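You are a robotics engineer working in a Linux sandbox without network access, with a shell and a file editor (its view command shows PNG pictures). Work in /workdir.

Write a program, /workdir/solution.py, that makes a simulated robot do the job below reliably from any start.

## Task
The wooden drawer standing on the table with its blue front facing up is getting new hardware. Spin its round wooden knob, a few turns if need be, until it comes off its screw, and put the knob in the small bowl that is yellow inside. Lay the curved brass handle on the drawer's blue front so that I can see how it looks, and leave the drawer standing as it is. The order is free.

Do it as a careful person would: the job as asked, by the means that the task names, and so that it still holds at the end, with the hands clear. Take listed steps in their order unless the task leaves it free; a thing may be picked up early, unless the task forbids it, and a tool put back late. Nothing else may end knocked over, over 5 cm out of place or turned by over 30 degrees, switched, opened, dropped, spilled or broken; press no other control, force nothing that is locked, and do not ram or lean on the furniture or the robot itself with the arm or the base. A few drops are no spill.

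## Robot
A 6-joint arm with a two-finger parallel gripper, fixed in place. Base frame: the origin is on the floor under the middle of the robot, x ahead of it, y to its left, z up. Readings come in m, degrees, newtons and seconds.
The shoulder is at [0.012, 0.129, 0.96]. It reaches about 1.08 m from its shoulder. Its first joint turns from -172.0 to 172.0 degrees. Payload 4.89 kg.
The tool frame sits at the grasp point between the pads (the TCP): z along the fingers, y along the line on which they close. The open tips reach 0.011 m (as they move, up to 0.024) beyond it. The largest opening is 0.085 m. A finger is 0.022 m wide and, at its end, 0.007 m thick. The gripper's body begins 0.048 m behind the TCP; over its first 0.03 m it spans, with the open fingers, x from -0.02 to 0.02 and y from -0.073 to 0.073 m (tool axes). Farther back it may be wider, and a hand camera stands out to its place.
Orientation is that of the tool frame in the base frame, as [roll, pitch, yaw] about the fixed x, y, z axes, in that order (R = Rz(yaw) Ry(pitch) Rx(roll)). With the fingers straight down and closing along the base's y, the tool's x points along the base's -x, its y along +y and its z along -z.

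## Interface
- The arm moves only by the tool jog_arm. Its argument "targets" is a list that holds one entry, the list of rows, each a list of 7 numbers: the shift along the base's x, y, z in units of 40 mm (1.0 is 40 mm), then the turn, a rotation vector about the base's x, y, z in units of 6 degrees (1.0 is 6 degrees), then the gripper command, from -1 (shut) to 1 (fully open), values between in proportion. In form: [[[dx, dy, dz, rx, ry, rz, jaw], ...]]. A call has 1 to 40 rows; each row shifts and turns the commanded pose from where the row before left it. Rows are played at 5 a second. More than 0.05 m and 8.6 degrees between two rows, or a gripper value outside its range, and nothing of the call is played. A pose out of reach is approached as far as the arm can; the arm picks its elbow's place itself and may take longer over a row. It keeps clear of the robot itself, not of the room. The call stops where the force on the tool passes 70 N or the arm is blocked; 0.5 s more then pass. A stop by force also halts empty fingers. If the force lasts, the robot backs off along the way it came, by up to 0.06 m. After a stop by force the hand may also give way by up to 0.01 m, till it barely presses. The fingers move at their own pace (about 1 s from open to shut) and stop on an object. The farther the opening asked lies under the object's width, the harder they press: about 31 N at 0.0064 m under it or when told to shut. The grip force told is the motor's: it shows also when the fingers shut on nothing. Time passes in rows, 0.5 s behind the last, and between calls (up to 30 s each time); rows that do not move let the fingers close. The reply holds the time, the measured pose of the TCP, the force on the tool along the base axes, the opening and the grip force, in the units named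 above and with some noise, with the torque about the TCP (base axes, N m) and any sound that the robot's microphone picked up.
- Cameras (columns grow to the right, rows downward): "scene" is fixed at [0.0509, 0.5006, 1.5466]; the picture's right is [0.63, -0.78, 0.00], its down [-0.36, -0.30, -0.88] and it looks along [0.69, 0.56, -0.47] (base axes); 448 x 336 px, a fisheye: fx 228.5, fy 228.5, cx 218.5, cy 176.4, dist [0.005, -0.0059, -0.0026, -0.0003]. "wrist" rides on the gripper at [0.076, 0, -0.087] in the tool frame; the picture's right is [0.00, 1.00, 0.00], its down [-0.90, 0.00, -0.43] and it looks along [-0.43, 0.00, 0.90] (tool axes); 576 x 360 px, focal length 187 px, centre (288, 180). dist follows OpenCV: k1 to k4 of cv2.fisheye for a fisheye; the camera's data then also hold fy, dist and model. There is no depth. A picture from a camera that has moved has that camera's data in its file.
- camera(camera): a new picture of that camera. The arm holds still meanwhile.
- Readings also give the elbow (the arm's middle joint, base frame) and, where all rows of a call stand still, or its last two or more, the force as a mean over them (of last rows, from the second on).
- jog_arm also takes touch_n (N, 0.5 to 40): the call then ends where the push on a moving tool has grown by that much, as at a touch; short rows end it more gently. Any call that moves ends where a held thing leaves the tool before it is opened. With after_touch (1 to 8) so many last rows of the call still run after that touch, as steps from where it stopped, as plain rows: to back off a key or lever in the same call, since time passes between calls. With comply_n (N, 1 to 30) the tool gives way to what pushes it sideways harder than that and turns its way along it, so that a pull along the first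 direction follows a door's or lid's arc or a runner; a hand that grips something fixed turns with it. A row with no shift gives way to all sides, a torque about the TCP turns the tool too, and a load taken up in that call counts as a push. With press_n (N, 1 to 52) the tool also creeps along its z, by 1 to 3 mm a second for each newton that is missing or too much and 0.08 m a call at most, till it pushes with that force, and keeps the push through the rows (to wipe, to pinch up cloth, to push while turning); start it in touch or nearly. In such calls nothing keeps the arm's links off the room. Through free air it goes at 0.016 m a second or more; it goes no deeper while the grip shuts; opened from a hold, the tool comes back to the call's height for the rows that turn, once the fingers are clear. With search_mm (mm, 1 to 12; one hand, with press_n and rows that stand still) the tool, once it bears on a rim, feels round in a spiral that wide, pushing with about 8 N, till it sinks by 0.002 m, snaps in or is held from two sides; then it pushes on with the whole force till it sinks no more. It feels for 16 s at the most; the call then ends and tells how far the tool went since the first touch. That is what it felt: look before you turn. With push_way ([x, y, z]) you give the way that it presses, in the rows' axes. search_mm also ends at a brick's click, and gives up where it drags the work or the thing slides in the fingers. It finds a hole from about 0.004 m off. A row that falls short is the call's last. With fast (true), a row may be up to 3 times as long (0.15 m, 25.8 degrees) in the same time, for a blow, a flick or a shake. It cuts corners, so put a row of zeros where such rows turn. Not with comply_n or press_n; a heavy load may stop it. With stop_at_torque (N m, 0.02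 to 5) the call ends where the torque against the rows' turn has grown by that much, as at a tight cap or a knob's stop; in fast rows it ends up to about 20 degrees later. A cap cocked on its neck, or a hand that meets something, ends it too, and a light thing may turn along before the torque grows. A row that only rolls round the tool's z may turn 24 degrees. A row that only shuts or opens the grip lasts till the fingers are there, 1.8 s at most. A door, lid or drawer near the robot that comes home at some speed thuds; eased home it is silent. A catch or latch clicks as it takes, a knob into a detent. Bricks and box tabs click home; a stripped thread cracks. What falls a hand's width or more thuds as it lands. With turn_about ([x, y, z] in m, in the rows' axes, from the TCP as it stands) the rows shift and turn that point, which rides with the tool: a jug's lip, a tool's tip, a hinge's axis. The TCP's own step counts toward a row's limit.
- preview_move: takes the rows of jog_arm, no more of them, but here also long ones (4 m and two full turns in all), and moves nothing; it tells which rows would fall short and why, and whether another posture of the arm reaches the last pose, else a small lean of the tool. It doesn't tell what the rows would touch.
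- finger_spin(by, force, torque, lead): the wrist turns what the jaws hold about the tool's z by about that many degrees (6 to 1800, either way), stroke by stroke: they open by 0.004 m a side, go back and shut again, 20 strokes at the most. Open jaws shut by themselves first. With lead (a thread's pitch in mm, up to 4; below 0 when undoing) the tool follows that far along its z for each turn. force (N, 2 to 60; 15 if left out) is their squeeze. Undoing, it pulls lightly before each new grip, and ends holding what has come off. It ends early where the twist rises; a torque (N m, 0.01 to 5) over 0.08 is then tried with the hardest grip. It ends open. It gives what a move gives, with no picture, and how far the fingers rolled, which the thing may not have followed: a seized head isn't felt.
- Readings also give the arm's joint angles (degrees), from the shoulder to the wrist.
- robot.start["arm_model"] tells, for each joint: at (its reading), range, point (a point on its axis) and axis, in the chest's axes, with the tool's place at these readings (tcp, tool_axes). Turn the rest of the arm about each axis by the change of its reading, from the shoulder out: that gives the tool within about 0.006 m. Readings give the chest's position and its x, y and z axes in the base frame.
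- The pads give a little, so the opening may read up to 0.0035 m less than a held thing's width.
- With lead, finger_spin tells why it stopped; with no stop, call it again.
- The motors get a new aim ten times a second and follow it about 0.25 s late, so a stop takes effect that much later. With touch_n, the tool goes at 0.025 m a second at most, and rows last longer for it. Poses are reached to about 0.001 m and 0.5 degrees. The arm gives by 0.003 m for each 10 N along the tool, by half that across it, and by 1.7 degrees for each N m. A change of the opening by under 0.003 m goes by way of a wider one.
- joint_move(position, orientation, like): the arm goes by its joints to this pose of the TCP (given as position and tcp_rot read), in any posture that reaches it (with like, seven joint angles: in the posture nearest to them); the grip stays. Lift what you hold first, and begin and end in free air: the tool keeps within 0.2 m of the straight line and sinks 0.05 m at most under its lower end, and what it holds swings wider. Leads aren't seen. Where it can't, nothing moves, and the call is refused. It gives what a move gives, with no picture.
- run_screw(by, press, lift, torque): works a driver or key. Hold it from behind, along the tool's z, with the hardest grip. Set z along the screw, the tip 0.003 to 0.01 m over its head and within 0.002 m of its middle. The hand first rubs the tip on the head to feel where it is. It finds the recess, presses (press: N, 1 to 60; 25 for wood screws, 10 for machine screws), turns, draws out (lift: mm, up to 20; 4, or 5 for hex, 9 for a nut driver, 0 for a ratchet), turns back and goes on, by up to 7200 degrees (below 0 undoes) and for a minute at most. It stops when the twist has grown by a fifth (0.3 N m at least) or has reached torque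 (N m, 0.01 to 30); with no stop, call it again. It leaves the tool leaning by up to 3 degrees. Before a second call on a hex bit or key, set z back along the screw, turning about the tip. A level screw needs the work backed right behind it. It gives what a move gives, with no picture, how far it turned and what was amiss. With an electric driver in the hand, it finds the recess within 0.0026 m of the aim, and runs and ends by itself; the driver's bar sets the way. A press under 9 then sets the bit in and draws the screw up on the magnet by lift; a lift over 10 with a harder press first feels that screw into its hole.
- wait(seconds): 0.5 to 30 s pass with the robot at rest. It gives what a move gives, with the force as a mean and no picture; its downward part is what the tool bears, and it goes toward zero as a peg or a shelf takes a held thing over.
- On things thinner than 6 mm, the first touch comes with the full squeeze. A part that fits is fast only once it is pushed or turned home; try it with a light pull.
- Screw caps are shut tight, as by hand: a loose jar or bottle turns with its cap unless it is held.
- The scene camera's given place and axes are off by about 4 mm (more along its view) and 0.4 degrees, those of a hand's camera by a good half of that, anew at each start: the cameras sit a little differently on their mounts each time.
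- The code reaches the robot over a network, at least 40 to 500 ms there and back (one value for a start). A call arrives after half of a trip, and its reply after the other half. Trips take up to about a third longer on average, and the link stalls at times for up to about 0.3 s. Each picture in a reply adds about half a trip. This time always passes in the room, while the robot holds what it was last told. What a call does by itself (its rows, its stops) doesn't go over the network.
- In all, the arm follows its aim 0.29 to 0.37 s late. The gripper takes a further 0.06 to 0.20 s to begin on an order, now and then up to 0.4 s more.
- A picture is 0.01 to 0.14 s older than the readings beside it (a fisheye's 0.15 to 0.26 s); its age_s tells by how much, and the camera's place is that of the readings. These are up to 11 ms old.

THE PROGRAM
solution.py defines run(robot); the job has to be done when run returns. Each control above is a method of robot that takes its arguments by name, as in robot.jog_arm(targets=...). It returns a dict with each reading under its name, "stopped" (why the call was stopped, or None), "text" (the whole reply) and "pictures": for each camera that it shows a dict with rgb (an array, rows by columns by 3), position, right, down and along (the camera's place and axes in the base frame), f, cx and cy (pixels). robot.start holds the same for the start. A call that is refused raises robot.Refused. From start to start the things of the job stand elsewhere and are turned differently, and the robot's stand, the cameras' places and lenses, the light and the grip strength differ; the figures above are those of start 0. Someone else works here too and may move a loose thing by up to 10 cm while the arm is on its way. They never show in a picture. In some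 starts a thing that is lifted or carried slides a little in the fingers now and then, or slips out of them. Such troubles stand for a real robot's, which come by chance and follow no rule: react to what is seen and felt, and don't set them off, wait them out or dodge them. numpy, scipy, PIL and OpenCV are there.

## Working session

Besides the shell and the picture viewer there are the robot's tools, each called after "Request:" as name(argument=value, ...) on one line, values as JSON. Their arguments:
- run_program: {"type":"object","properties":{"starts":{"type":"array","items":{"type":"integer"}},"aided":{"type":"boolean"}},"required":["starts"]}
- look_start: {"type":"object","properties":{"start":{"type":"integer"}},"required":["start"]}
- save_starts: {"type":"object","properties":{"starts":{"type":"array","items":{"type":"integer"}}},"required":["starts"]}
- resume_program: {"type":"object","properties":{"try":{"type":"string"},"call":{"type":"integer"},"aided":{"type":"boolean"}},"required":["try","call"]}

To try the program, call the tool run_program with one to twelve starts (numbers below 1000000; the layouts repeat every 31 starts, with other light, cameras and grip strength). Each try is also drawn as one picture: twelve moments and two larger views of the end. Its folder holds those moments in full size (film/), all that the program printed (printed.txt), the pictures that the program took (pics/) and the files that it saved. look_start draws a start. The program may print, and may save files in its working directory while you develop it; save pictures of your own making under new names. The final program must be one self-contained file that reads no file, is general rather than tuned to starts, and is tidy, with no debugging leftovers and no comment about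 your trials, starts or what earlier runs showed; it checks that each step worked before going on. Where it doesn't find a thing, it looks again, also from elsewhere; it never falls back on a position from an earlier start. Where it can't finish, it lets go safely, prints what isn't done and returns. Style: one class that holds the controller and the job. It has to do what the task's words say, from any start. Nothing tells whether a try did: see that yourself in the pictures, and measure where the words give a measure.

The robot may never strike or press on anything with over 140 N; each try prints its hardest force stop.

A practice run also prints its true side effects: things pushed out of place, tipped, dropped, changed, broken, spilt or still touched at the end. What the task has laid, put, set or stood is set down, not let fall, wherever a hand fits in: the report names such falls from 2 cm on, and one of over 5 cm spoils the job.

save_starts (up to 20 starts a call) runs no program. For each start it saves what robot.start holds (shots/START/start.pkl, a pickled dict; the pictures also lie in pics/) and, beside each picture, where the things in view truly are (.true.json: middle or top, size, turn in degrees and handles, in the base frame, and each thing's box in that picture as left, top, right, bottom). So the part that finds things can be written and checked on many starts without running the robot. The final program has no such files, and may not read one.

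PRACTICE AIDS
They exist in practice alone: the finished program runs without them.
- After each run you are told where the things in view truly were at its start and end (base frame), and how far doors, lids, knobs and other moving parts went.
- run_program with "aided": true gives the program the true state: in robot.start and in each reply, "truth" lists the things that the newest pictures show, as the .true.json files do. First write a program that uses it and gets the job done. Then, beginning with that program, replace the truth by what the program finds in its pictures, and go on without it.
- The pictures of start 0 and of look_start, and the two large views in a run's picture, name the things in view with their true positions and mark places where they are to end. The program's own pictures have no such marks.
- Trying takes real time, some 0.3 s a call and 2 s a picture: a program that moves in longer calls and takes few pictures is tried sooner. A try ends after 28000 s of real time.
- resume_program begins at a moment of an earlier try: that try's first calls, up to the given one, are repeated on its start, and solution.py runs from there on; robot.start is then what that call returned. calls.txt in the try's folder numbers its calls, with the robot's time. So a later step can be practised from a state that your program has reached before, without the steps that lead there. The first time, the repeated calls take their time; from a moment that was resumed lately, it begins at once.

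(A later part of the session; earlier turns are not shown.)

View /workdir/v/a.png

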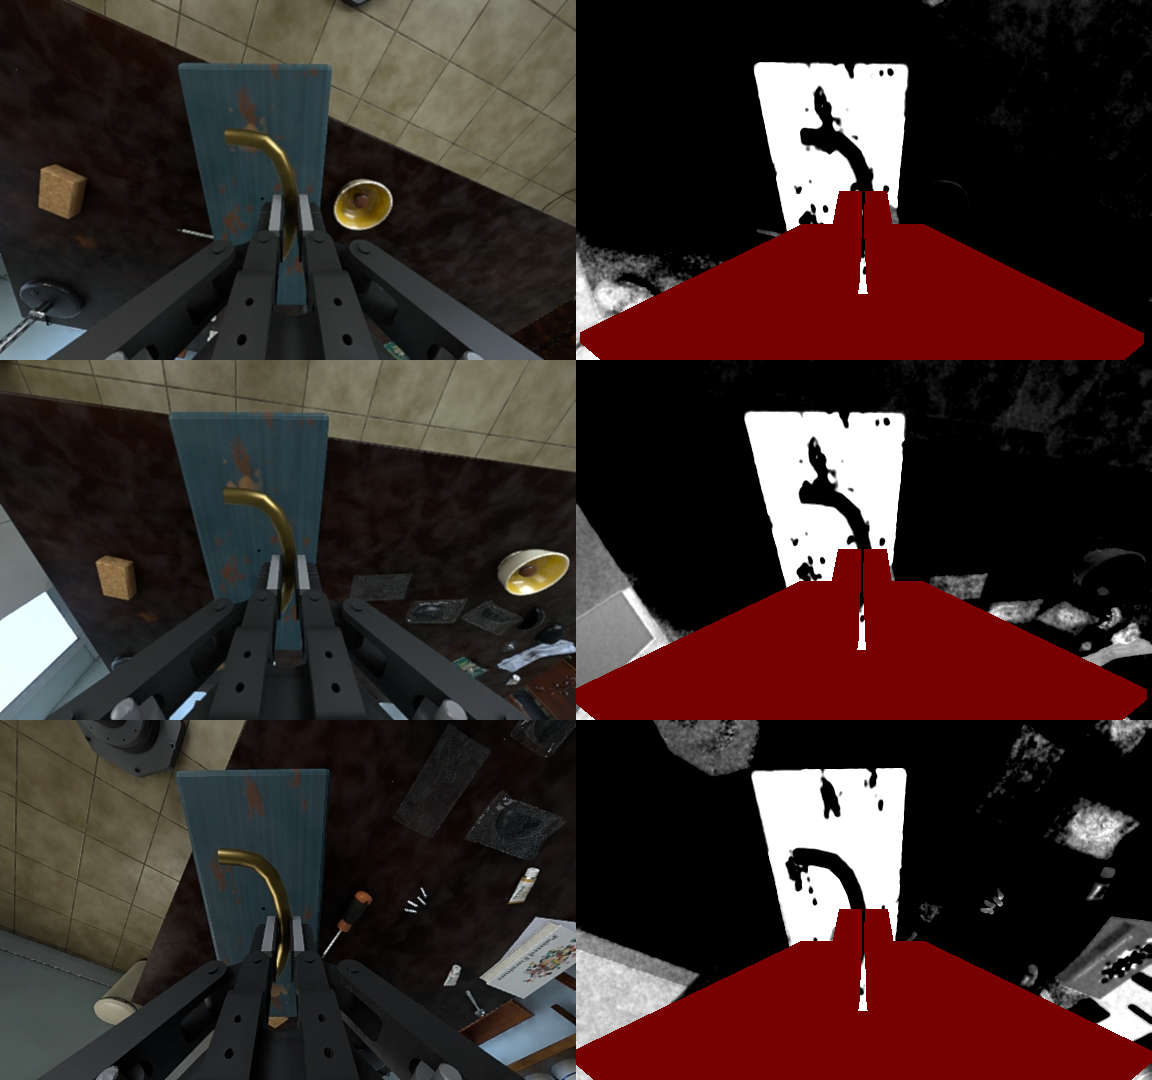

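```bash
cd /workdir && cat main.py
```

```text
"""Unscrew the drawer's knob, put it in the yellow bowl, lay the brass handle on the front.

Things are found by matching their outlines in the wrist camera's pictures.  A pose is
[x, y, z, lean_x, lean_y, yaw]: the TCP, the way the fingers lean off the vertical and the
turn about the vertical (0: the camera stands out toward -x).  Units are m and degrees.
"""

from collections import namedtuple
from itertools import product

import cv2
import numpy as np
from scipy.spatial.transform import Rotation

# Heights and sizes of the work.
TABLE_Z = 0.76
FRONT_Z = TABLE_Z + 0.20
FRONT_HALF = (0.16, 0.065)
SCREW_HEIGHT = 0.009
KNOB_RADIUS = 0.017
KNOB_HEIGHT = 0.030
KNOB_HEAD_Z = FRONT_Z + 0.022
KNOB_PITCH_MM = 0.7
KNOB_WIDTHS = (0.020, 0.040)
BOWL_RADIUS = 0.055
BOWL_FLOOR_Z = TABLE_Z + 0.007
BOWL_RIM_Z = TABLE_Z + 0.045
BAR_RADIUS = 0.0048
BAR_WIDTHS = (0.005, 0.015)
HALF_ARCH = np.array([[0.0, 0.0168], [0.012, 0.0163], [0.024, 0.0142], [0.036, 0.0100],
                      [0.0445, 0.0045], [0.049, -0.004], [0.0503, -0.0165]])
ARCH = np.vstack([HALF_ARCH[:0:-1] * [-1, 1], HALF_ARCH])
BAR_TO_SCREW = 0.028

# The hand and the arm.
FULL_OPENING = 0.085
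FINGER_REACH = 0.024
DOWN = Rotation.from_euler("xyz", [180, 0, 180], degrees=True)
HAND_BALLS = np.array(
    [[0, 0, z, 0.043] for z in (-0.085, -0.12, -0.16, -0.20)]
    + [[0, y, z, 0.022] for y in (-0.052, 0.052) for z in (-0.055, -0.08)]
    + [[0.072, y, -0.102, 0.030] for y in (-0.012, 0.012)])
WRIST_RADIUS = 0.055
ROLL_LIMIT = 165.0
STRETCH_MARGIN = 0.007
WORK_RADIUS = 0.85
TRAVEL_Z = FRONT_Z + 0.085
HOVER = 0.07
ROOM = 0.02

# Outlines: half extent, width of the surround, coarsest cell, period of turn, least score.
Outline = namedtuple("Outline", "extent band cell period good")
OUTLINES = {
    "front": Outline(0.175, 0.030, 0.008, 180, 0.65),
    "knob": Outline(KNOB_RADIUS, 0.008, 0.002, 0, 0.60),
    "bowl": Outline(BOWL_RADIUS, 0.030, 0.005, 0, 0.55),
    "handle": Outline(0.060, 0.010, 0.003, 360, 0.52),
}
Fit = namedtuple("Fit", "point yaw score")


def wrap(angle):
    return (angle + 180.0) % 360.0 - 180.0


def ramp(value, low, high):
    return np.clip((value - low) / (high - low), 0.0, 1.0)


def heading(angle):
    return np.array([np.cos(np.radians(angle)), np.sin(np.radians(angle)), 0.0])


def bearing(vector):
    return float(np.degrees(np.arctan2(vector[1], vector[0])))


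def at_height(point, z):
    return np.array([point[0], point[1], z])


def apart(first, second):
    return float(np.hypot(first[0] - second[0], first[1] - second[1]))


def raised(pose, height):
    return pose + np.array([0, 0, height, 0, 0, 0])


def rotation_of(poses):
    poses = np.asarray(poses)
    lean = np.stack([poses[..., 4], -poses[..., 3], 0 * poses[..., 3]], axis=-1)
    spin = poses[..., 5:6] * np.array([0.0, 0.0, 1.0])
    return (Rotation.from_rotvec(lean, degrees=True)
            * Rotation.from_rotvec(spin, degrees=True) * DOWN)


def interpolate(waypoints, step, turn=7.0):
    """Poses along straight lines through the waypoints, at most a step and a turn apart."""
    path = [np.asarray(waypoints[0])[None]]
    for start, end in zip(waypoints, waypoints[1:]):
        change = end - start
        count = max(np.linalg.norm(change[:3]) / step, np.linalg.norm(change[3:]) / turn, 1)
        path.append(np.linspace(start, end, int(np.ceil(count)) + 1)[1:])
    return np.vstack(path)


def project(picture, points):
    """Pixels at which the wrist camera shows points of the base frame."""
    rays = np.asarray(points) - picture["position"]
    scale = picture["f"] / np.maximum(rays @ picture["along"], 1e-3)
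    return np.stack([picture["cx"] + scale * (rays @ picture["right"]),
                     picture["cy"] + scale * (rays @ picture["down"])], axis=-1)


def likeness(rgb, kind):
    """For each pixel, how well its colour suits a thing, from 0 to 1."""
    red, green, blue = cv2.split(cv2.GaussianBlur(rgb.astype(np.float32), (0, 0), 0.7))
    total = red + green + blue + 25
    if kind == "front":
        return ramp((green - red) / total, -0.01, 0.05)
    if kind == "knob":
        return ramp((red - green) / total, -0.04, 0.10)
    if kind == "bowl":
        return ramp((green - blue) / total, 0.11, 0.19)
    return ramp((green - blue - 0.7 * abs(red - green)) / (total + 60), 0.0, 0.09)


def outline_distance(kind, u, v):
    """Distance of points from a thing's outline in its own axes, negative inside."""
    if kind == "front":
        return np.maximum(abs(u) - FRONT_HALF[0], abs(v) - FRONT_HALF[1])
    if kind == "handle":
        distance = np.full(u.shape, np.inf)
        for start, (du, dv) in zip(ARCH, np.diff(ARCH, axis=0)):
            su, sv = u - start[0], v - start[1]
            along = np.clip((su * du + sv * dv) / (du * du + dv * dv), 0, 1)
            distance = np.minimum(distance, np.hypot(su - along * du, sv - along * dv))
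        return distance - BAR_RADIUS
    return np.hypot(u, v) - OUTLINES[kind].extent


def correlate(values, weights, inside, support):
    """Correlation of a weighted map with a template at each shift; low where little shows."""
    def summed(image, kernel):
        return cv2.matchTemplate(image, kernel.astype(np.float32), cv2.TM_CCORR)

    weighted = weights * values
    count = np.maximum(summed(weights, support), 1.0)
    count_inside = summed(weights, inside)
    share = count_inside / count
    mean = summed(weighted, support) / count
    covariance = summed(weighted, inside) / count - share * mean
    variance = np.maximum(summed(weighted * values, support) / count - mean ** 2, 0.0)
    score = covariance / np.sqrt((variance + 0.01) * np.maximum(share * (1 - share), 1e-3))
    return score * ramp(np.minimum(count_inside / inside.sum(), count / support.sum()), 0.3, 0.55)


def match(picture, visible, kind, centre, span):
    """Best fit of a thing's outline in the level plane through centre, coarse to fine."""
    extent, band, cell, period, _ = OUTLINES[kind]
    colour = likeness(picture["rgb"], kind)
    step = 10.0
    yaws = np.arange(0.0, max(period, 1), step)
    best = Fit(np.asarray(centre, float), 0.0, 0.0)
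    for _ in range(3):
        size, shifts = int(np.ceil((extent + band) / cell)), int(np.ceil(span / cell))
        x, y = np.meshgrid(*[np.arange(-size - shifts, size + shifts + 1) * cell] * 2)
        pixels = project(picture, best.point + np.dstack([x, y, 0 * x])).astype(np.float32)
        values, weights = (cv2.remap(image, pixels, None, cv2.INTER_LINEAR)
                           for image in (colour, visible))
        x, y = x[shifts:-shifts, shifts:-shifts], y[shifts:-shifts, shifts:-shifts]
        fits = []
        for yaw in yaws:
            cos, sin, _ = heading(yaw)
            distance = outline_distance(kind, x * cos + y * sin, y * cos - x * sin)
            support = (distance < band) & (distance > -1.5 * band)
            inside = ramp(distance, cell / 2, -cell / 2) * support
            scores = correlate(values, weights, inside, support)
            row, column = np.unravel_index(scores.argmax(), scores.shape)
            shift = np.array([column - shifts, row - shifts, 0]) * cell
            fits.append(Fit(best.point + shift, float(yaw), float(scores[row, column])))
        best = max(fits, key=lambda fit: fit.score)
        span, cell, band, step = 1.5 * cell, cell / 2.5, 0.75 * band, step / 3.5
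        yaws = best.yaw + step * np.arange(-3, 4) if period else [0.0]
    return best


class DrawerJob:
    """The arm's controller, its eyes and the job."""

    def __init__(self, robot):
        self.robot = robot
        self.state = robot.start
        self.opening = FULL_OPENING
        self.load = None
        self.picture = None
        self.camera_error = np.zeros(3)
        self.drawer = None
        self.bowl = None
        self.handle = None
        self.knob_is_on = True
        self.lost_at = None
        self.read_arm_model(robot.start)

    # ------------------------------------------------------------------ the arm's geometry

    def read_arm_model(self, start):
        model = start["arm_model"]
        points, side = np.array(model["point"]), np.array(model["axis"][1])
        flat = points - np.outer(points @ side, side)
        self.shoulder = np.array(start["chest position"]) + points[0]
        self.side_offset = (points[6] - points[0]) @ side
        self.upper_arm = np.linalg.norm(flat[3] - flat[1])
        self.forearm = np.linalg.norm(flat[4] - flat[3])
        self.wrist_link = (points[5] - points[6]) @ np.array(model["axis"][5])
        self.hand_length = (model["tcp"] - points[5]) @ np.array(model["tool_axes"][2])

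    @property
    def pose(self):
        """The measured pose, its yaw counted the way the last joint is wound."""
        rotation = Rotation.from_euler("xyz", self.state["tcp_rot"], degrees=True)
        x, y, z = rotation.apply([0, 0, 1])
        lean = np.degrees(np.arctan2(np.hypot(x, y), -z)) * heading(bearing([x, y]))[:2]
        pose = np.r_[self.state["position"], lean, 0.0]
        yaw = (rotation * DOWN.inv()).as_quat()
        yaw = 2 * np.degrees(np.arctan2(yaw[2], yaw[3]))
        wound = self.state["joint angles"][0] - self.state["joint angles"][-1]
        pose[5] = wound + wrap(yaw - wound)
        return pose

    def azimuth(self, point):
        return bearing(point[:3] - self.shoulder)

    def posture(self, poses):
        """For each pose: is it in reach, and where the wrist and the forearm then lie."""
        axes = rotation_of(poses).as_matrix()
        wrist = poses[:, :3] - self.hand_length * axes[:, :, 2]
        x, y, _ = (wrist - self.shoulder).T
        swing = np.arctan2(y, x) - np.arcsin(np.minimum(self.side_offset / np.hypot(x, y), 1))
        side = np.stack([-np.sin(swing), np.cos(swing), 0 * swing], axis=1)
        link = np.cross(axes[:, :, 2], side)
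        link /= np.linalg.norm(link, axis=1, keepdims=True)
        bend = wrist - self.wrist_link * link
        end = bend - self.side_offset * side
        stretch = np.linalg.norm(end - self.shoulder, axis=1, keepdims=True)
        way = (end - self.shoulder) / stretch
        along = (stretch ** 2 + self.upper_arm ** 2 - self.forearm ** 2) / (2 * stretch)
        across = np.sqrt(np.maximum(self.upper_arm ** 2 - along ** 2, 0))
        elbow = self.shoulder + along * way + across * np.cross(way, side)
        roll = np.degrees(np.arctan2(-np.sum(link * axes[:, :, 1], axis=1),
                                     -np.sum(link * axes[:, :, 0], axis=1)))
        spare = self.upper_arm + self.forearm - stretch[:, 0]
        in_reach = (spare > STRETCH_MARGIN) & (abs(roll) < ROLL_LIMIT)
        limbs = [np.linspace(*ends, 4, axis=1) for ends in
                 ((wrist, bend), (bend, end), (end, (end + elbow) / 2))]
        return in_reach, np.concatenate(limbs, axis=1)

    def obstacles(self):
        """Upright blocks on the table: middle, yaw, half sizes, rounding and top."""
        blocks = [(self.shoulder, 0.0, (9.0, 9.0), 0.0, TABLE_Z)]
        if self.drawer is not None:
            radius, height = (KNOB_RADIUS, KNOB_HEIGHT) if self.knob_is_on else (0, SCREW_HEIGHT)
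            blocks.append((self.drawer.point, self.drawer.yaw, FRONT_HALF, 0.0, FRONT_Z))
            blocks.append((self.drawer.point, 0.0, (0, 0), radius, FRONT_Z + height))
        if self.bowl is not None:
            blocks.append((self.bowl.point, 0.0, (0, 0), BOWL_RADIUS + 0.005, BOWL_RIM_Z))
        return blocks

    def clearance(self, poses, opening, floor=0.0):
        """Each pose's least gap to the obstacles; fingers may near those no higher than floor."""
        tips = [[0, side * (opening / 2 + out), z, radius] for side in (-1, 1)
                for out, z, radius in ((0.002, 0.013, 0.012), (0.012, -0.022, 0.018))]
        if self.load == "handle":
            tips += [[x, y, 0.022, 0.012] for x in (-0.05, 0, 0.05) for y in (-0.03, 0, 0.03)]
        elif self.load == "knob":
            tips += [[0, 0, 0.018, KNOB_RADIUS]]
        balls = np.vstack([tips, HAND_BALLS])
        hand = poses[:, None, :3] + balls[:, :3] @ rotation_of(poses).inv().as_matrix()
        limbs = self.posture(poses)[1]
        centres = np.concatenate([hand, limbs], axis=1)
        radii = np.r_[balls[:, 3], np.full(limbs.shape[1], WRIST_RADIUS)]
        least = np.full(len(poses), np.inf)
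        for middle, yaw, half, rounding, top in self.obstacles():
            u, v = (abs((centres - middle) @ heading(yaw + turn)) - size
                    for turn, size in zip((0, 90), half))
            level = np.hypot(np.maximum(u, 0), np.maximum(v, 0)) - rounding
            gaps = np.hypot(np.maximum(level, 0), np.maximum(centres[..., 2] - top, 0)) - radii
            first = len(tips) if top <= floor + SCREW_HEIGHT + 1e-3 else 0
            least = np.minimum(least, gaps[:, first:].min(axis=1))
        return least

    def aim(self, point, depth, yaws, leans):
        """Poses whose z axis meets the point at this depth, for all the yaws and leans."""
        azimuth = self.azimuth(point)
        poses = np.array([[*point, *lean[:2], azimuth + wrap(yaw - azimuth + 9) - 9]
                          for yaw, lean in product(yaws, leans)])
        poses[:, :3] -= depth * rotation_of(poses).apply([0, 0, 1])
        return poses

    def choose(self, poses, costs, opening, floor=0.0, hover=0.0):
        """The cheapest pose that is in reach and has room, from a hover straight above on."""
        room = np.full(len(poses), np.inf)
        for height in np.linspace(0, hover, 3 if hover else 1):
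            level = raised(poses, height)
            gaps = self.clearance(level, opening, floor)
            room = np.minimum(room, np.where(self.posture(level)[0], gaps, -1.0))
        costs = costs + 1500 * np.maximum(ROOM + 0.005 - room, 0)
        costs = costs + 0.01 * abs(poses[:, 5] - self.pose[5])
        usable = np.flatnonzero(room > 0.004)
        return poses[usable[costs[usable].argmin()]] if len(usable) else None

    def upright_pose(self, point, depth, lean=0.0, opening=None, floor=0.0, hover=0.0):
        """A pose aimed at the point, its camera toward the robot, leaning as little as it can."""
        azimuth = self.azimuth(point)
        leans = [out * heading(azimuth) + side * heading(azimuth + 90)
                 for out in np.arange(lean, 46, 3) for side in range(-24, 25, 8)]
        poses = self.aim(point, depth, azimuth + np.arange(-120, 121, 30), leans)
        costs = (np.linalg.norm(poses[:, 3:5] - lean * heading(azimuth)[:2], axis=1)
                 + 0.1 * abs(poses[:, 5] - azimuth))
        return self.choose(poses, costs, opening or self.opening, floor, hover)

    def lifted(self, pose, z):
        """The pose at a height, leaning outward as far as the reach demands."""
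        poses = np.tile(pose, (25, 1))
        poses[:, 2] = z
        poses[:, 3:5] += np.outer(np.arange(25) * 2.0, heading(self.azimuth(pose))[:2])
        return poses[self.posture(poses)[0].argmax()]
< truncated lines 330-387 >
... < 0.005 or self.load_is_lost():
                break
        return self.pose[2] - goal[2]

    def rise(self, height, step=0.012):
        pose = self.pose
        self.move(self.lifted(pose, pose[2] + height), step=step)

    def set_opening(self, opening):
        if opening != self.opening:
            self.opening = opening
            self.jog(np.zeros((1, 6)))

    def grips(self, widths):
        return widths[0] < self.state["grip_width"] < widths[1] and self.state["grip_force"] > 4

    def take(self, thing):
        """Shut the fingers; True if they hold something as wide as the thing."""
        self.set_opening(0.0)
        self.jog(np.zeros((2, 6)))
        self.load = thing
        return not self.load_is_lost()

    def load_is_lost(self):
        """Notice when the load has left the fingers, and remember where."""
        if self.load is None:
            return False
        if self.state["stopped"]:
            self.jog(np.zeros((2, 6)))
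        if self.grips(KNOB_WIDTHS if self.load == "knob" else BAR_WIDTHS):
            return False
        print(f"The {self.load} is not in the fingers.")
        self.load, self.lost_at = None, self.pose[:3]
        return True

    def let_go(self):
        self.load = None
        self.set_opening(min(self.state["grip_width"] + 0.012, FULL_OPENING))

    # ------------------------------------------------------------------ seeing

    def look(self):
        picture = dict(self.robot.camera(camera="wrist")["pictures"]["wrist"])
        picture["position"] = picture["position"] - rotation_of(self.pose).apply(self.camera_error)
        self.picture = picture

    def visible(self, z):
        """Pixels in which neither the hand nor the drawer hides the plane at height z."""
        half = self.state["grip_width"] / 2
        tip = FINGER_REACH - 0.013 * (2 * half / FULL_OPENING) ** 3
        parts = [list(product((-0.02, 0.02), (-0.04, 0.04), [-0.052]))]
        for side in (-1, 1):
            parts.append(list(product((-0.011, 0.011), side * np.array([half, half + 0.008]),
                                      (tip, tip - 0.04))))
            linkage = (half, tip - 0.04), (half + 0.022, tip - 0.04), (0.008, -0.06), (0.075, -0.06)
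            parts.append([(x, side * y, z) for x in (-0.016, 0.016) for y, z in linkage])
        if self.load == "knob":
            parts.append(list(product((-0.014, 0.014), (-0.014, 0.014), (0.0, 0.03))))
        pose = self.pose
        solids = [pose[:3] + rotation_of(pose).apply(part) for part in parts]
        if self.drawer is not None and z < FRONT_Z - 0.01:
            solids.append(self.drawer_points())
        hidden = np.zeros(self.picture["rgb"].shape[:2], np.uint8)
        for solid in solids:
            solid = solid[(solid - self.picture["position"]) @ self.picture["along"] > 0.01]
            if len(solid) > 2:
                pixels = project(self.picture, solid).astype(np.int32)
                cv2.fillConvexPoly(hidden, cv2.convexHull(pixels), 1)
        return 1 - cv2.dilate(hidden, np.ones((11, 11), np.uint8)).astype(np.float32)

    def drawer_points(self):
        grid = np.array(list(product(*[np.linspace(-1, 1, 9)] * 3)))
        half_height = (FRONT_Z - TABLE_Z) / 2
        turn = Rotation.from_euler("z", self.drawer.yaw, degrees=True)
        return (at_height(self.drawer.point, TABLE_Z + half_height)
                + turn.apply(grid * [*FRONT_HALF, half_height]))

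    def see(self, kind, near, z, span):
        """The thing in the newest picture, within a span of a place, or None."""
        fit = match(self.picture, self.visible(z), kind, at_height(near, z), span)
        return fit if fit.score >= OUTLINES[kind].good else None

    def look_at(self, point, distance, lean=0.0):
        """Take a picture of a place from above; False if the arm didn't get there."""
        if self.load is None:
            self.set_opening(FULL_OPENING)
        arrived = self.travel(self.upright_pose(point, distance, lean))
        if arrived:
            self.look()
        return arrived

    def places_around(self, *known):
        """Where to search the table: at known places first, then all around the drawer."""
        azimuth = self.azimuth(self.drawer.point)
        places = [at_height(point, TABLE_Z) for point in known if point is not None]
        for side, out in ((-0.3, 0.85), (0.3, 0.85), (-0.3, 1.0), (0.3, 1.0), (0, 1.05), (0, 0.7),
                          (-0.55, 0.85), (0.55, 0.85)):
            place = self.shoulder + out * heading(azimuth) + side * heading(azimuth + 90)
            places.append(at_height(place, TABLE_Z))
        return places

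    def find_drawer(self):
        """Pan until the blue front shows; note the bowl and the handle on the way."""
        first = self.azimuth(self.pose)
        for turn in (0, 35, -35, 70, -70, 105, -105):
            if abs(first + turn) > 120:
                continue
            place = at_height(self.shoulder + WORK_RADIUS * heading(first + turn), FRONT_Z)
            if not self.look_at(place, 0.30, lean=20):
                continue
            self.drawer = self.see("front", place, FRONT_Z, 0.55)
            if self.drawer is not None and self.check_drawer():
                self.bowl = self.see("bowl", self.drawer.point, BOWL_RIM_Z, 0.6)
                self.handle = self.see("handle", self.drawer.point, TABLE_Z + BAR_RADIUS, 0.55)
                return True
        return False

    def check_drawer(self):
        """Look at the whole front from above and take its place anew."""
        for distance, lean in ((0.19, 12), (0.28, 20)):
            if self.look_at(self.drawer.point, distance, lean):
                fit = self.see("front", self.drawer.point, FRONT_Z, 0.16)
                if fit is not None:
                    self.drawer = fit
                    return True
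        return False

    def find_bowl(self):
        for place in self.places_around(self.bowl and self.bowl.point):
            carrying = self.load
            if self.look_at(place, 0.22 if carrying else 0.32, lean=8):
                fit = self.see("bowl", place, BOWL_RIM_Z, 0.35)
                if fit is not None:
                    self.bowl = fit
                    return True
            elif carrying and not self.load:
                break
        return False

    # ------------------------------------------------------------------ the knob

    def locate_knob(self):
        """The knob's axis, seen from two opposite sides, which also tells the camera's error."""
        self.set_opening(FULL_OPENING)
        azimuth = self.azimuth(self.drawer.point)
        terms, seen = [], []
        for yaw in (azimuth + 80, azimuth - 100):
            pose = np.r_[self.drawer.point[:2], 0, 0, 0, yaw]
            if not self.travel(self.lifted(pose, KNOB_HEAD_Z + 0.058)):
                return None
            self.look()
            fit = self.see("knob", self.drawer.point, KNOB_HEAD_Z, 0.02)
            if fit is None:
                return None
            terms.append(np.c_[np.eye(2), rotation_of(self.pose).as_matrix()[:2, :2]])
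            seen.append(fit.point[:2])
        x, y, *error = np.linalg.solve(np.vstack(terms), np.concatenate(seen))
        if np.hypot(*error) > 0.009:
            return None
        self.camera_error[:2] += error
        return np.array([x, y, KNOB_HEAD_Z])

    def unscrew_knob(self):
        """Spin the knob until it is off its screw and in the fingers."""
        knob = self.locate_knob()
        if knob is None:
            return False
        grip = np.r_[knob[:2], KNOB_HEAD_Z + 0.010, 0, 0, self.pose[5]]
        self.set_opening(0.06)
        self.move(raised(grip, 0.03))
        if self.move(grip, step=0.005, touch_n=4):
            self.settle(grip, 0.0007)
            self.look()
            fit = self.see("knob", knob, KNOB_HEAD_Z, 0.012)
            if fit is not None and apart(fit.point, knob) < 0.005 and self.spin():
                self.knob_is_on = False
                held = self.take("knob")
                self.rise(0.035, step=0.006)
                return held and not self.load_is_lost()
        self.set_opening(0.06)
        self.rise(0.055)
        return False

    def spin(self):
        for _ in range(7):
            self.state = self.robot.finger_spin(by=-1080, force=20, torque=0.3, lead=-KNOB_PITCH_MM)
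            if self.state["stopped"]:
                return "come off" in self.state["stopped"]
        return False

    def put_knob_in_bowl(self):
        """Stand the held knob on the bowl's floor, following the bowl if it has moved."""
        for _ in range(6):
            floor = at_height(self.bowl.point, BOWL_FLOOR_Z)
            goal = self.upright_pose(floor, KNOB_HEIGHT + 0.002, opening=0.045, floor=BOWL_RIM_Z,
                                     hover=HOVER)
            fit = None
            if goal is not None and self.travel(self.lifted(goal, goal[2] + HOVER + 0.01)):
                self.look()
                fit = self.see("bowl", floor, BOWL_RIM_Z, 0.15)
            if self.load is None:
                return
            if fit is None:
                if not self.find_bowl():
                    return
                continue
            self.bowl = fit
            if apart(fit.point, floor) > 0.015:
                continue
            goal[:2] += fit.point[:2] - floor[:2]
            gap = self.lower(goal, 0.012)
            if self.load is not None and gap < 0.022:
                self.let_go()
            self.rise(goal[2] + HOVER + 0.01 - self.pose[2])
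            if self.load is None:
                return

    def knob_is_in_bowl(self):
        return True

    def do_knob(self):
        if self.bowl is None and not self.find_bowl():
            print("The bowl was not found.")
            return
        for _ in range(4):
            if not self.knob_is_on or self.unscrew_knob():
                break
            self.check_drawer()
        if self.load:
            self.put_knob_in_bowl()

    # ------------------------------------------------------------------ the handle

    def find_handle(self):
        for place in self.places_around(self.handle and self.handle.point):
            if self.look_at(place, 0.30, lean=8):
                self.handle = self.see("handle", place, TABLE_Z + BAR_RADIUS, 0.35)
                if self.handle is not None:
                    return True
        return False

    def bar_grip(self, fit):
        """A pose that pinches the middle of the handle's bow, fingertips on what it lies on."""
        along, across = heading(fit.yaw), heading(fit.yaw + 90)
        leans = [pitch * along + roll * across
                 for pitch in range(-30, 31, 3) for roll in range(-9, 10, 3)]
        bar = fit.point + HALF_ARCH[0, 1] * across
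        poses = self.aim(bar, FINGER_REACH - BAR_RADIUS, (fit.yaw, fit.yaw + 180), leans)
        costs = abs(poses[:, 3:5] @ along[:2]) + 3 * abs(poses[:, 3:5] @ across[:2])
        return self.choose(poses, costs, 0.026, fit.point[2] - BAR_RADIUS, 0.04)

    def pick_handle(self):
        """Pinch the handle where a last close look shows it; the pose of the grip, or None."""
        for _ in range(5):
            grip = self.bar_grip(self.handle)
            self.set_opening(0.07)
            if grip is None or not self.travel(self.lifted(grip, grip[2] + HOVER)):
                return None
            self.look()
            before = self.handle
            fit = self.see("handle", before.point, before.point[2], 0.14)
            if fit is None:
                return None
            self.handle = fit
            if apart(fit.point, before.point) < 0.012 and abs(wrap(fit.yaw - before.yaw)) < 8:
                break
        else:
            return None
        grip = self.bar_grip(self.handle)
        if grip is None or abs(grip[5] - self.pose[5]) > 45:
            return None
        self.set_opening(0.026)
        self.move(raised(grip, 0.04))
        if self.lower(grip, 0.008) < 0.009:
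            self.move(raised(self.pose, 0.0005))
            grip = self.pose
            if self.take("handle"):
                self.rise(HOVER, step=0.008)
                return None if self.load_is_lost() else grip
        self.set_opening(0.026)
        self.rise(HOVER)
        return None

    def laying_pose(self, grip):
        """The grip, carried over so that the handle lies along the front, bowed round the screw."""
        poses = []
        for yaw in (self.drawer.yaw, self.drawer.yaw + 180):
            turn = Rotation.from_euler("z", yaw - self.handle.yaw, degrees=True)
            offset = BAR_TO_SCREW - HALF_ARCH[0, 1] + (0.0 if not self.knob_is_on else 0.012)
            middle = at_height(self.drawer.point, FRONT_Z + BAR_RADIUS) + offset * heading(yaw + 90)
            point = middle + turn.apply(grip[:3] - self.handle.point)
            poses.append(self.aim(point, 0.0, [grip[5] + yaw - self.handle.yaw],
                                  [turn.apply([*grip[3:5], 0])])[0])
        return self.choose(np.array(poses), np.zeros(2), 0.022, FRONT_Z + KNOB_HEIGHT, 0.03)

    def lay_handle(self, grip):
        for _ in range(5):
            goal = self.laying_pose(grip)
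            if goal is None:
                return
            view = goal.copy()
            view[:3] -= 0.06 * heading(goal[5])
            if not self.travel(self.lifted(view, goal[2] + HOVER)):
                return
            self.look()
            before = self.drawer
            fit = self.see("front", before.point, FRONT_Z, 0.14)
            if fit is None:
                self.check_drawer()
                continue
            self.drawer = fit
            if apart(fit.point, before.point) > 0.015:
                continue
            goal = self.laying_pose(grip)
            if not self.travel(self.lifted(goal, goal[2] + 0.05)):
                return
            gap = self.lower(goal, 0.008)
            if self.load is not None and gap < 0.02:
                self.let_go()
            self.rise(goal[2] + HOVER - self.pose[2])
            if self.load is None:
                return

    def handle_is_on_front(self):
        if not self.check_drawer():
            return False
        fit = self.see("handle", self.drawer.point, FRONT_Z + BAR_RADIUS, 0.16)
        return fit is not None

    def do_handle(self):
        for _ in range(5):
            if not self.find_handle():
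                return
            grip = self.pick_handle()
            if grip is not None:
                self.lay_handle(grip)
                if self.load is None and self.handle_is_on_front():
                    return

    # ------------------------------------------------------------------ the job

    def run(self):
        if not self.find_drawer():
            print("Not done: the drawer was not found.")
            return
        self.do_knob()
        self.do_handle()


def run(robot):
    DrawerJob(robot).run()
```

```bash
cd /workdir && cat devtail.py && cat replay.py && cat mont.py && cat lib.py && ls runs
```

```text
# ---- development wrapper
import pickle as _pk, traceback as _tb
_N={'dresser drawer':'drawer','old wooden knob':'knob','small bowl':'bowl','curved brass handle':'handle'}
class _Spy:
    def __init__(s,robot):
        s._r=robot; s.start=robot.start; s.Refused=robot.Refused; s.truth={}; s.log=[]; s.last=robot.start; s.n=0; s._upd(robot.start); s.job=None
    def _upd(s,rep):
        for t in rep.get('truth',[]):
            n=_N.get(t['name'])
            if n:
                o=s.truth.get(n)
                if o and np.linalg.norm(np.subtract(o['centre'],t['centre']))>0.004 and (s.job is None or s.job.load!=n): print('   TRUTH',n,o['centre'],'->',t['centre'],t['yaw'],t['tilt'])
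                s.truth[n]=t
    def __getattr__(s,name):
        def call(**k):
            rep=getattr(s._r,name)(**k); s.n+=1; s._upd(rep)
            if name=='camera':
                s.log.append((s.n,rep['pictures']['wrist'],dict(s.truth),{a:b for a,b in s.last.items() if a not in('pictures','truth')}))
                print(s.n,'camera #%d'%(len(s.log)-1))
            else:
                s.last=rep
                extra=[l[:150] for l in rep['text'].split('\n') if l.split(':')[0] not in('clock','position','tcp_rot','contact_force','wrist_torque','grip_width','grip_force','joint angles','elbow','chest position','chest axes','mean force',"joints allow a turn about the tool's z of")]
                L=s.truth.get(s.job.load) if s.job else None
                print(s.n,name,len(k['targets'][0]) if 'targets' in k else '',k.get('touch_n',''),'t=%.0f'%rep['clock'],rep['position'],np.round(s.job.pose[3:] if 0 else rep['tcp_rot']),'q',rep['joint angles'][3],rep['joint angles'][6],'F',rep['contact_force'],'w',rep['grip_width'],rep['grip_force'],extra or '',('LOAD',np.round((np.subtract(L['centre'],rep['position']))*1000),L['tilt']) if L else '')
            return rep
        return call
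_match=match
def match(picture,visible,kind,centre,span,*a,**k):
    f=_match(picture,visible,kind,centre,span,*a,**k)
    t=_spy.truth.get({'front':'drawer'}.get(kind,kind.split()[-1]))
    print('   fit',kind,np.round(f.point,4),round(f.yaw,1),'score %.2f'%f.score,('err',np.round((f.point[:2]-t['centre'][:2])*1000,1),t['yaw']) if t else '')
    return f
def run(robot):
    global _spy
    _spy=_Spy(robot); job=DrawerJob(_spy); _spy.job=job
    if '_hook' in globals(): _hook(job)
    try: job.run()
    except Exception: print('CRASH',_tb.format_exc())
    _pk.dump(_spy.log,open('log.pkl','wb'))
    print('END')
import pickle,numpy as np,cv2,importlib,main as M
def load(run): return pickle.load(open(f'runs/{run}/log.pkl','rb'))
class _R: start=pickle.load(open('shots/0/start.pkl','rb'))
def job(entry,load=None,drawer=False):
    n,c,t,l=entry; j=M.DrawerJob(_R); j.state=l; j.picture=c; j.load=load
    if drawer: j.drawer=M.Fit(M.at_height(t['drawer']['centre'],M.FRONT_Z),t['drawer']['yaw'],1)
    return j
def panel(j,kind,z,rgb=None):
    im=j.picture['rgb'][...,::-1].copy(); v=j.visible(z)
    f=(M.likeness(j.picture['rgb'],kind)*255).astype(np.uint8); f=cv2.cvtColor(f,cv2.COLOR_GRAY2BGR); f[v<0.5]=(0,0,120)
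    return [im,f]
import cv2,numpy as np,sys
def mont(files,out,cols,scale=1):
    ims=[cv2.imread(f) if isinstance(f,str) else f for f in files]
    if scale!=1: ims=[cv2.resize(i,None,fx=scale,fy=scale,interpolation=cv2.INTER_CUBIC if scale>1 else cv2.INTER_AREA) for i in ims]
    h=max(i.shape[0] for i in ims);w=max(i.shape[1] for i in ims)
    rows=(len(ims)+cols-1)//cols
    M=np.zeros((rows*h,cols*w,3),np.uint8)
    for k,i in enumerate(ims):
        M[k//cols*h:k//cols*h+i.shape[0],k%cols*w:k%cols*w+i.shape[1]]=i
    cv2.imwrite(out,M)
if __name__=='__main__':
    mont(sys.argv[4:],sys.argv[1],int(sys.argv[2]),float(sys.argv[3]))
import numpy as np, cv2, pickle
def proj(c,P):
    d=np.asarray(P,float)-c['position']
    x,y,z=d@c['right'],d@c['down'],d@c['along']
    return np.stack([c['cx']+c['f']*x/z,c['cy']+c['f']*y/z],-1)
def ortho(c,cen,z,half,res=0.0005,yaw=0):
    n=int(2*half/res); a=(np.arange(n)-(n-1)/2)*res
    u,v=np.meshgrid(a,-a); cs,sn=np.cos(np.radians(yaw)),np.sin(np.radians(yaw))
    P=np.stack([cen[0]+u*cs-v*sn,cen[1]+u*sn+v*cs,0*u+z],-1)
    q=proj(c,P).astype(np.float32)
    return cv2.remap(c['rgb'][...,::-1],q[...,0],q[...,1],cv2.INTER_CUBIC)
import glob
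def data(pats=('runs/005_*','runs/006_*')):
    for pat in pats:
        for d in sorted(glob.glob(pat)):
            try: L=pickle.load(open(d+'/log.pkl','rb'))
            except FileNotFoundError: continue
            for n,c,t,l in L: yield d[5:],n,c,t,l
def loc(t,pts,z):
    a=np.radians(t['yaw']);R=np.array([[np.cos(a),-np.sin(a)],[np.sin(a),np.cos(a)]])
    p=np.asarray(pts)@R.T+t['centre'][:2]
    return np.c_[p,np.full(len(p),z)]
003_start0
004_start0
005_start10
005_start11
005_start12
005_start14
005_start2
005_start3
005_start4
005_start5
005_start6
005_start7
005_start8
005_start9
006_start46
006_start47
006_start48
006_start50
006_start51
006_start53
006_start55
006_start56
006_start57
006_start58
006_start60
006_start61
007_start1
007_start13
007_start2
```

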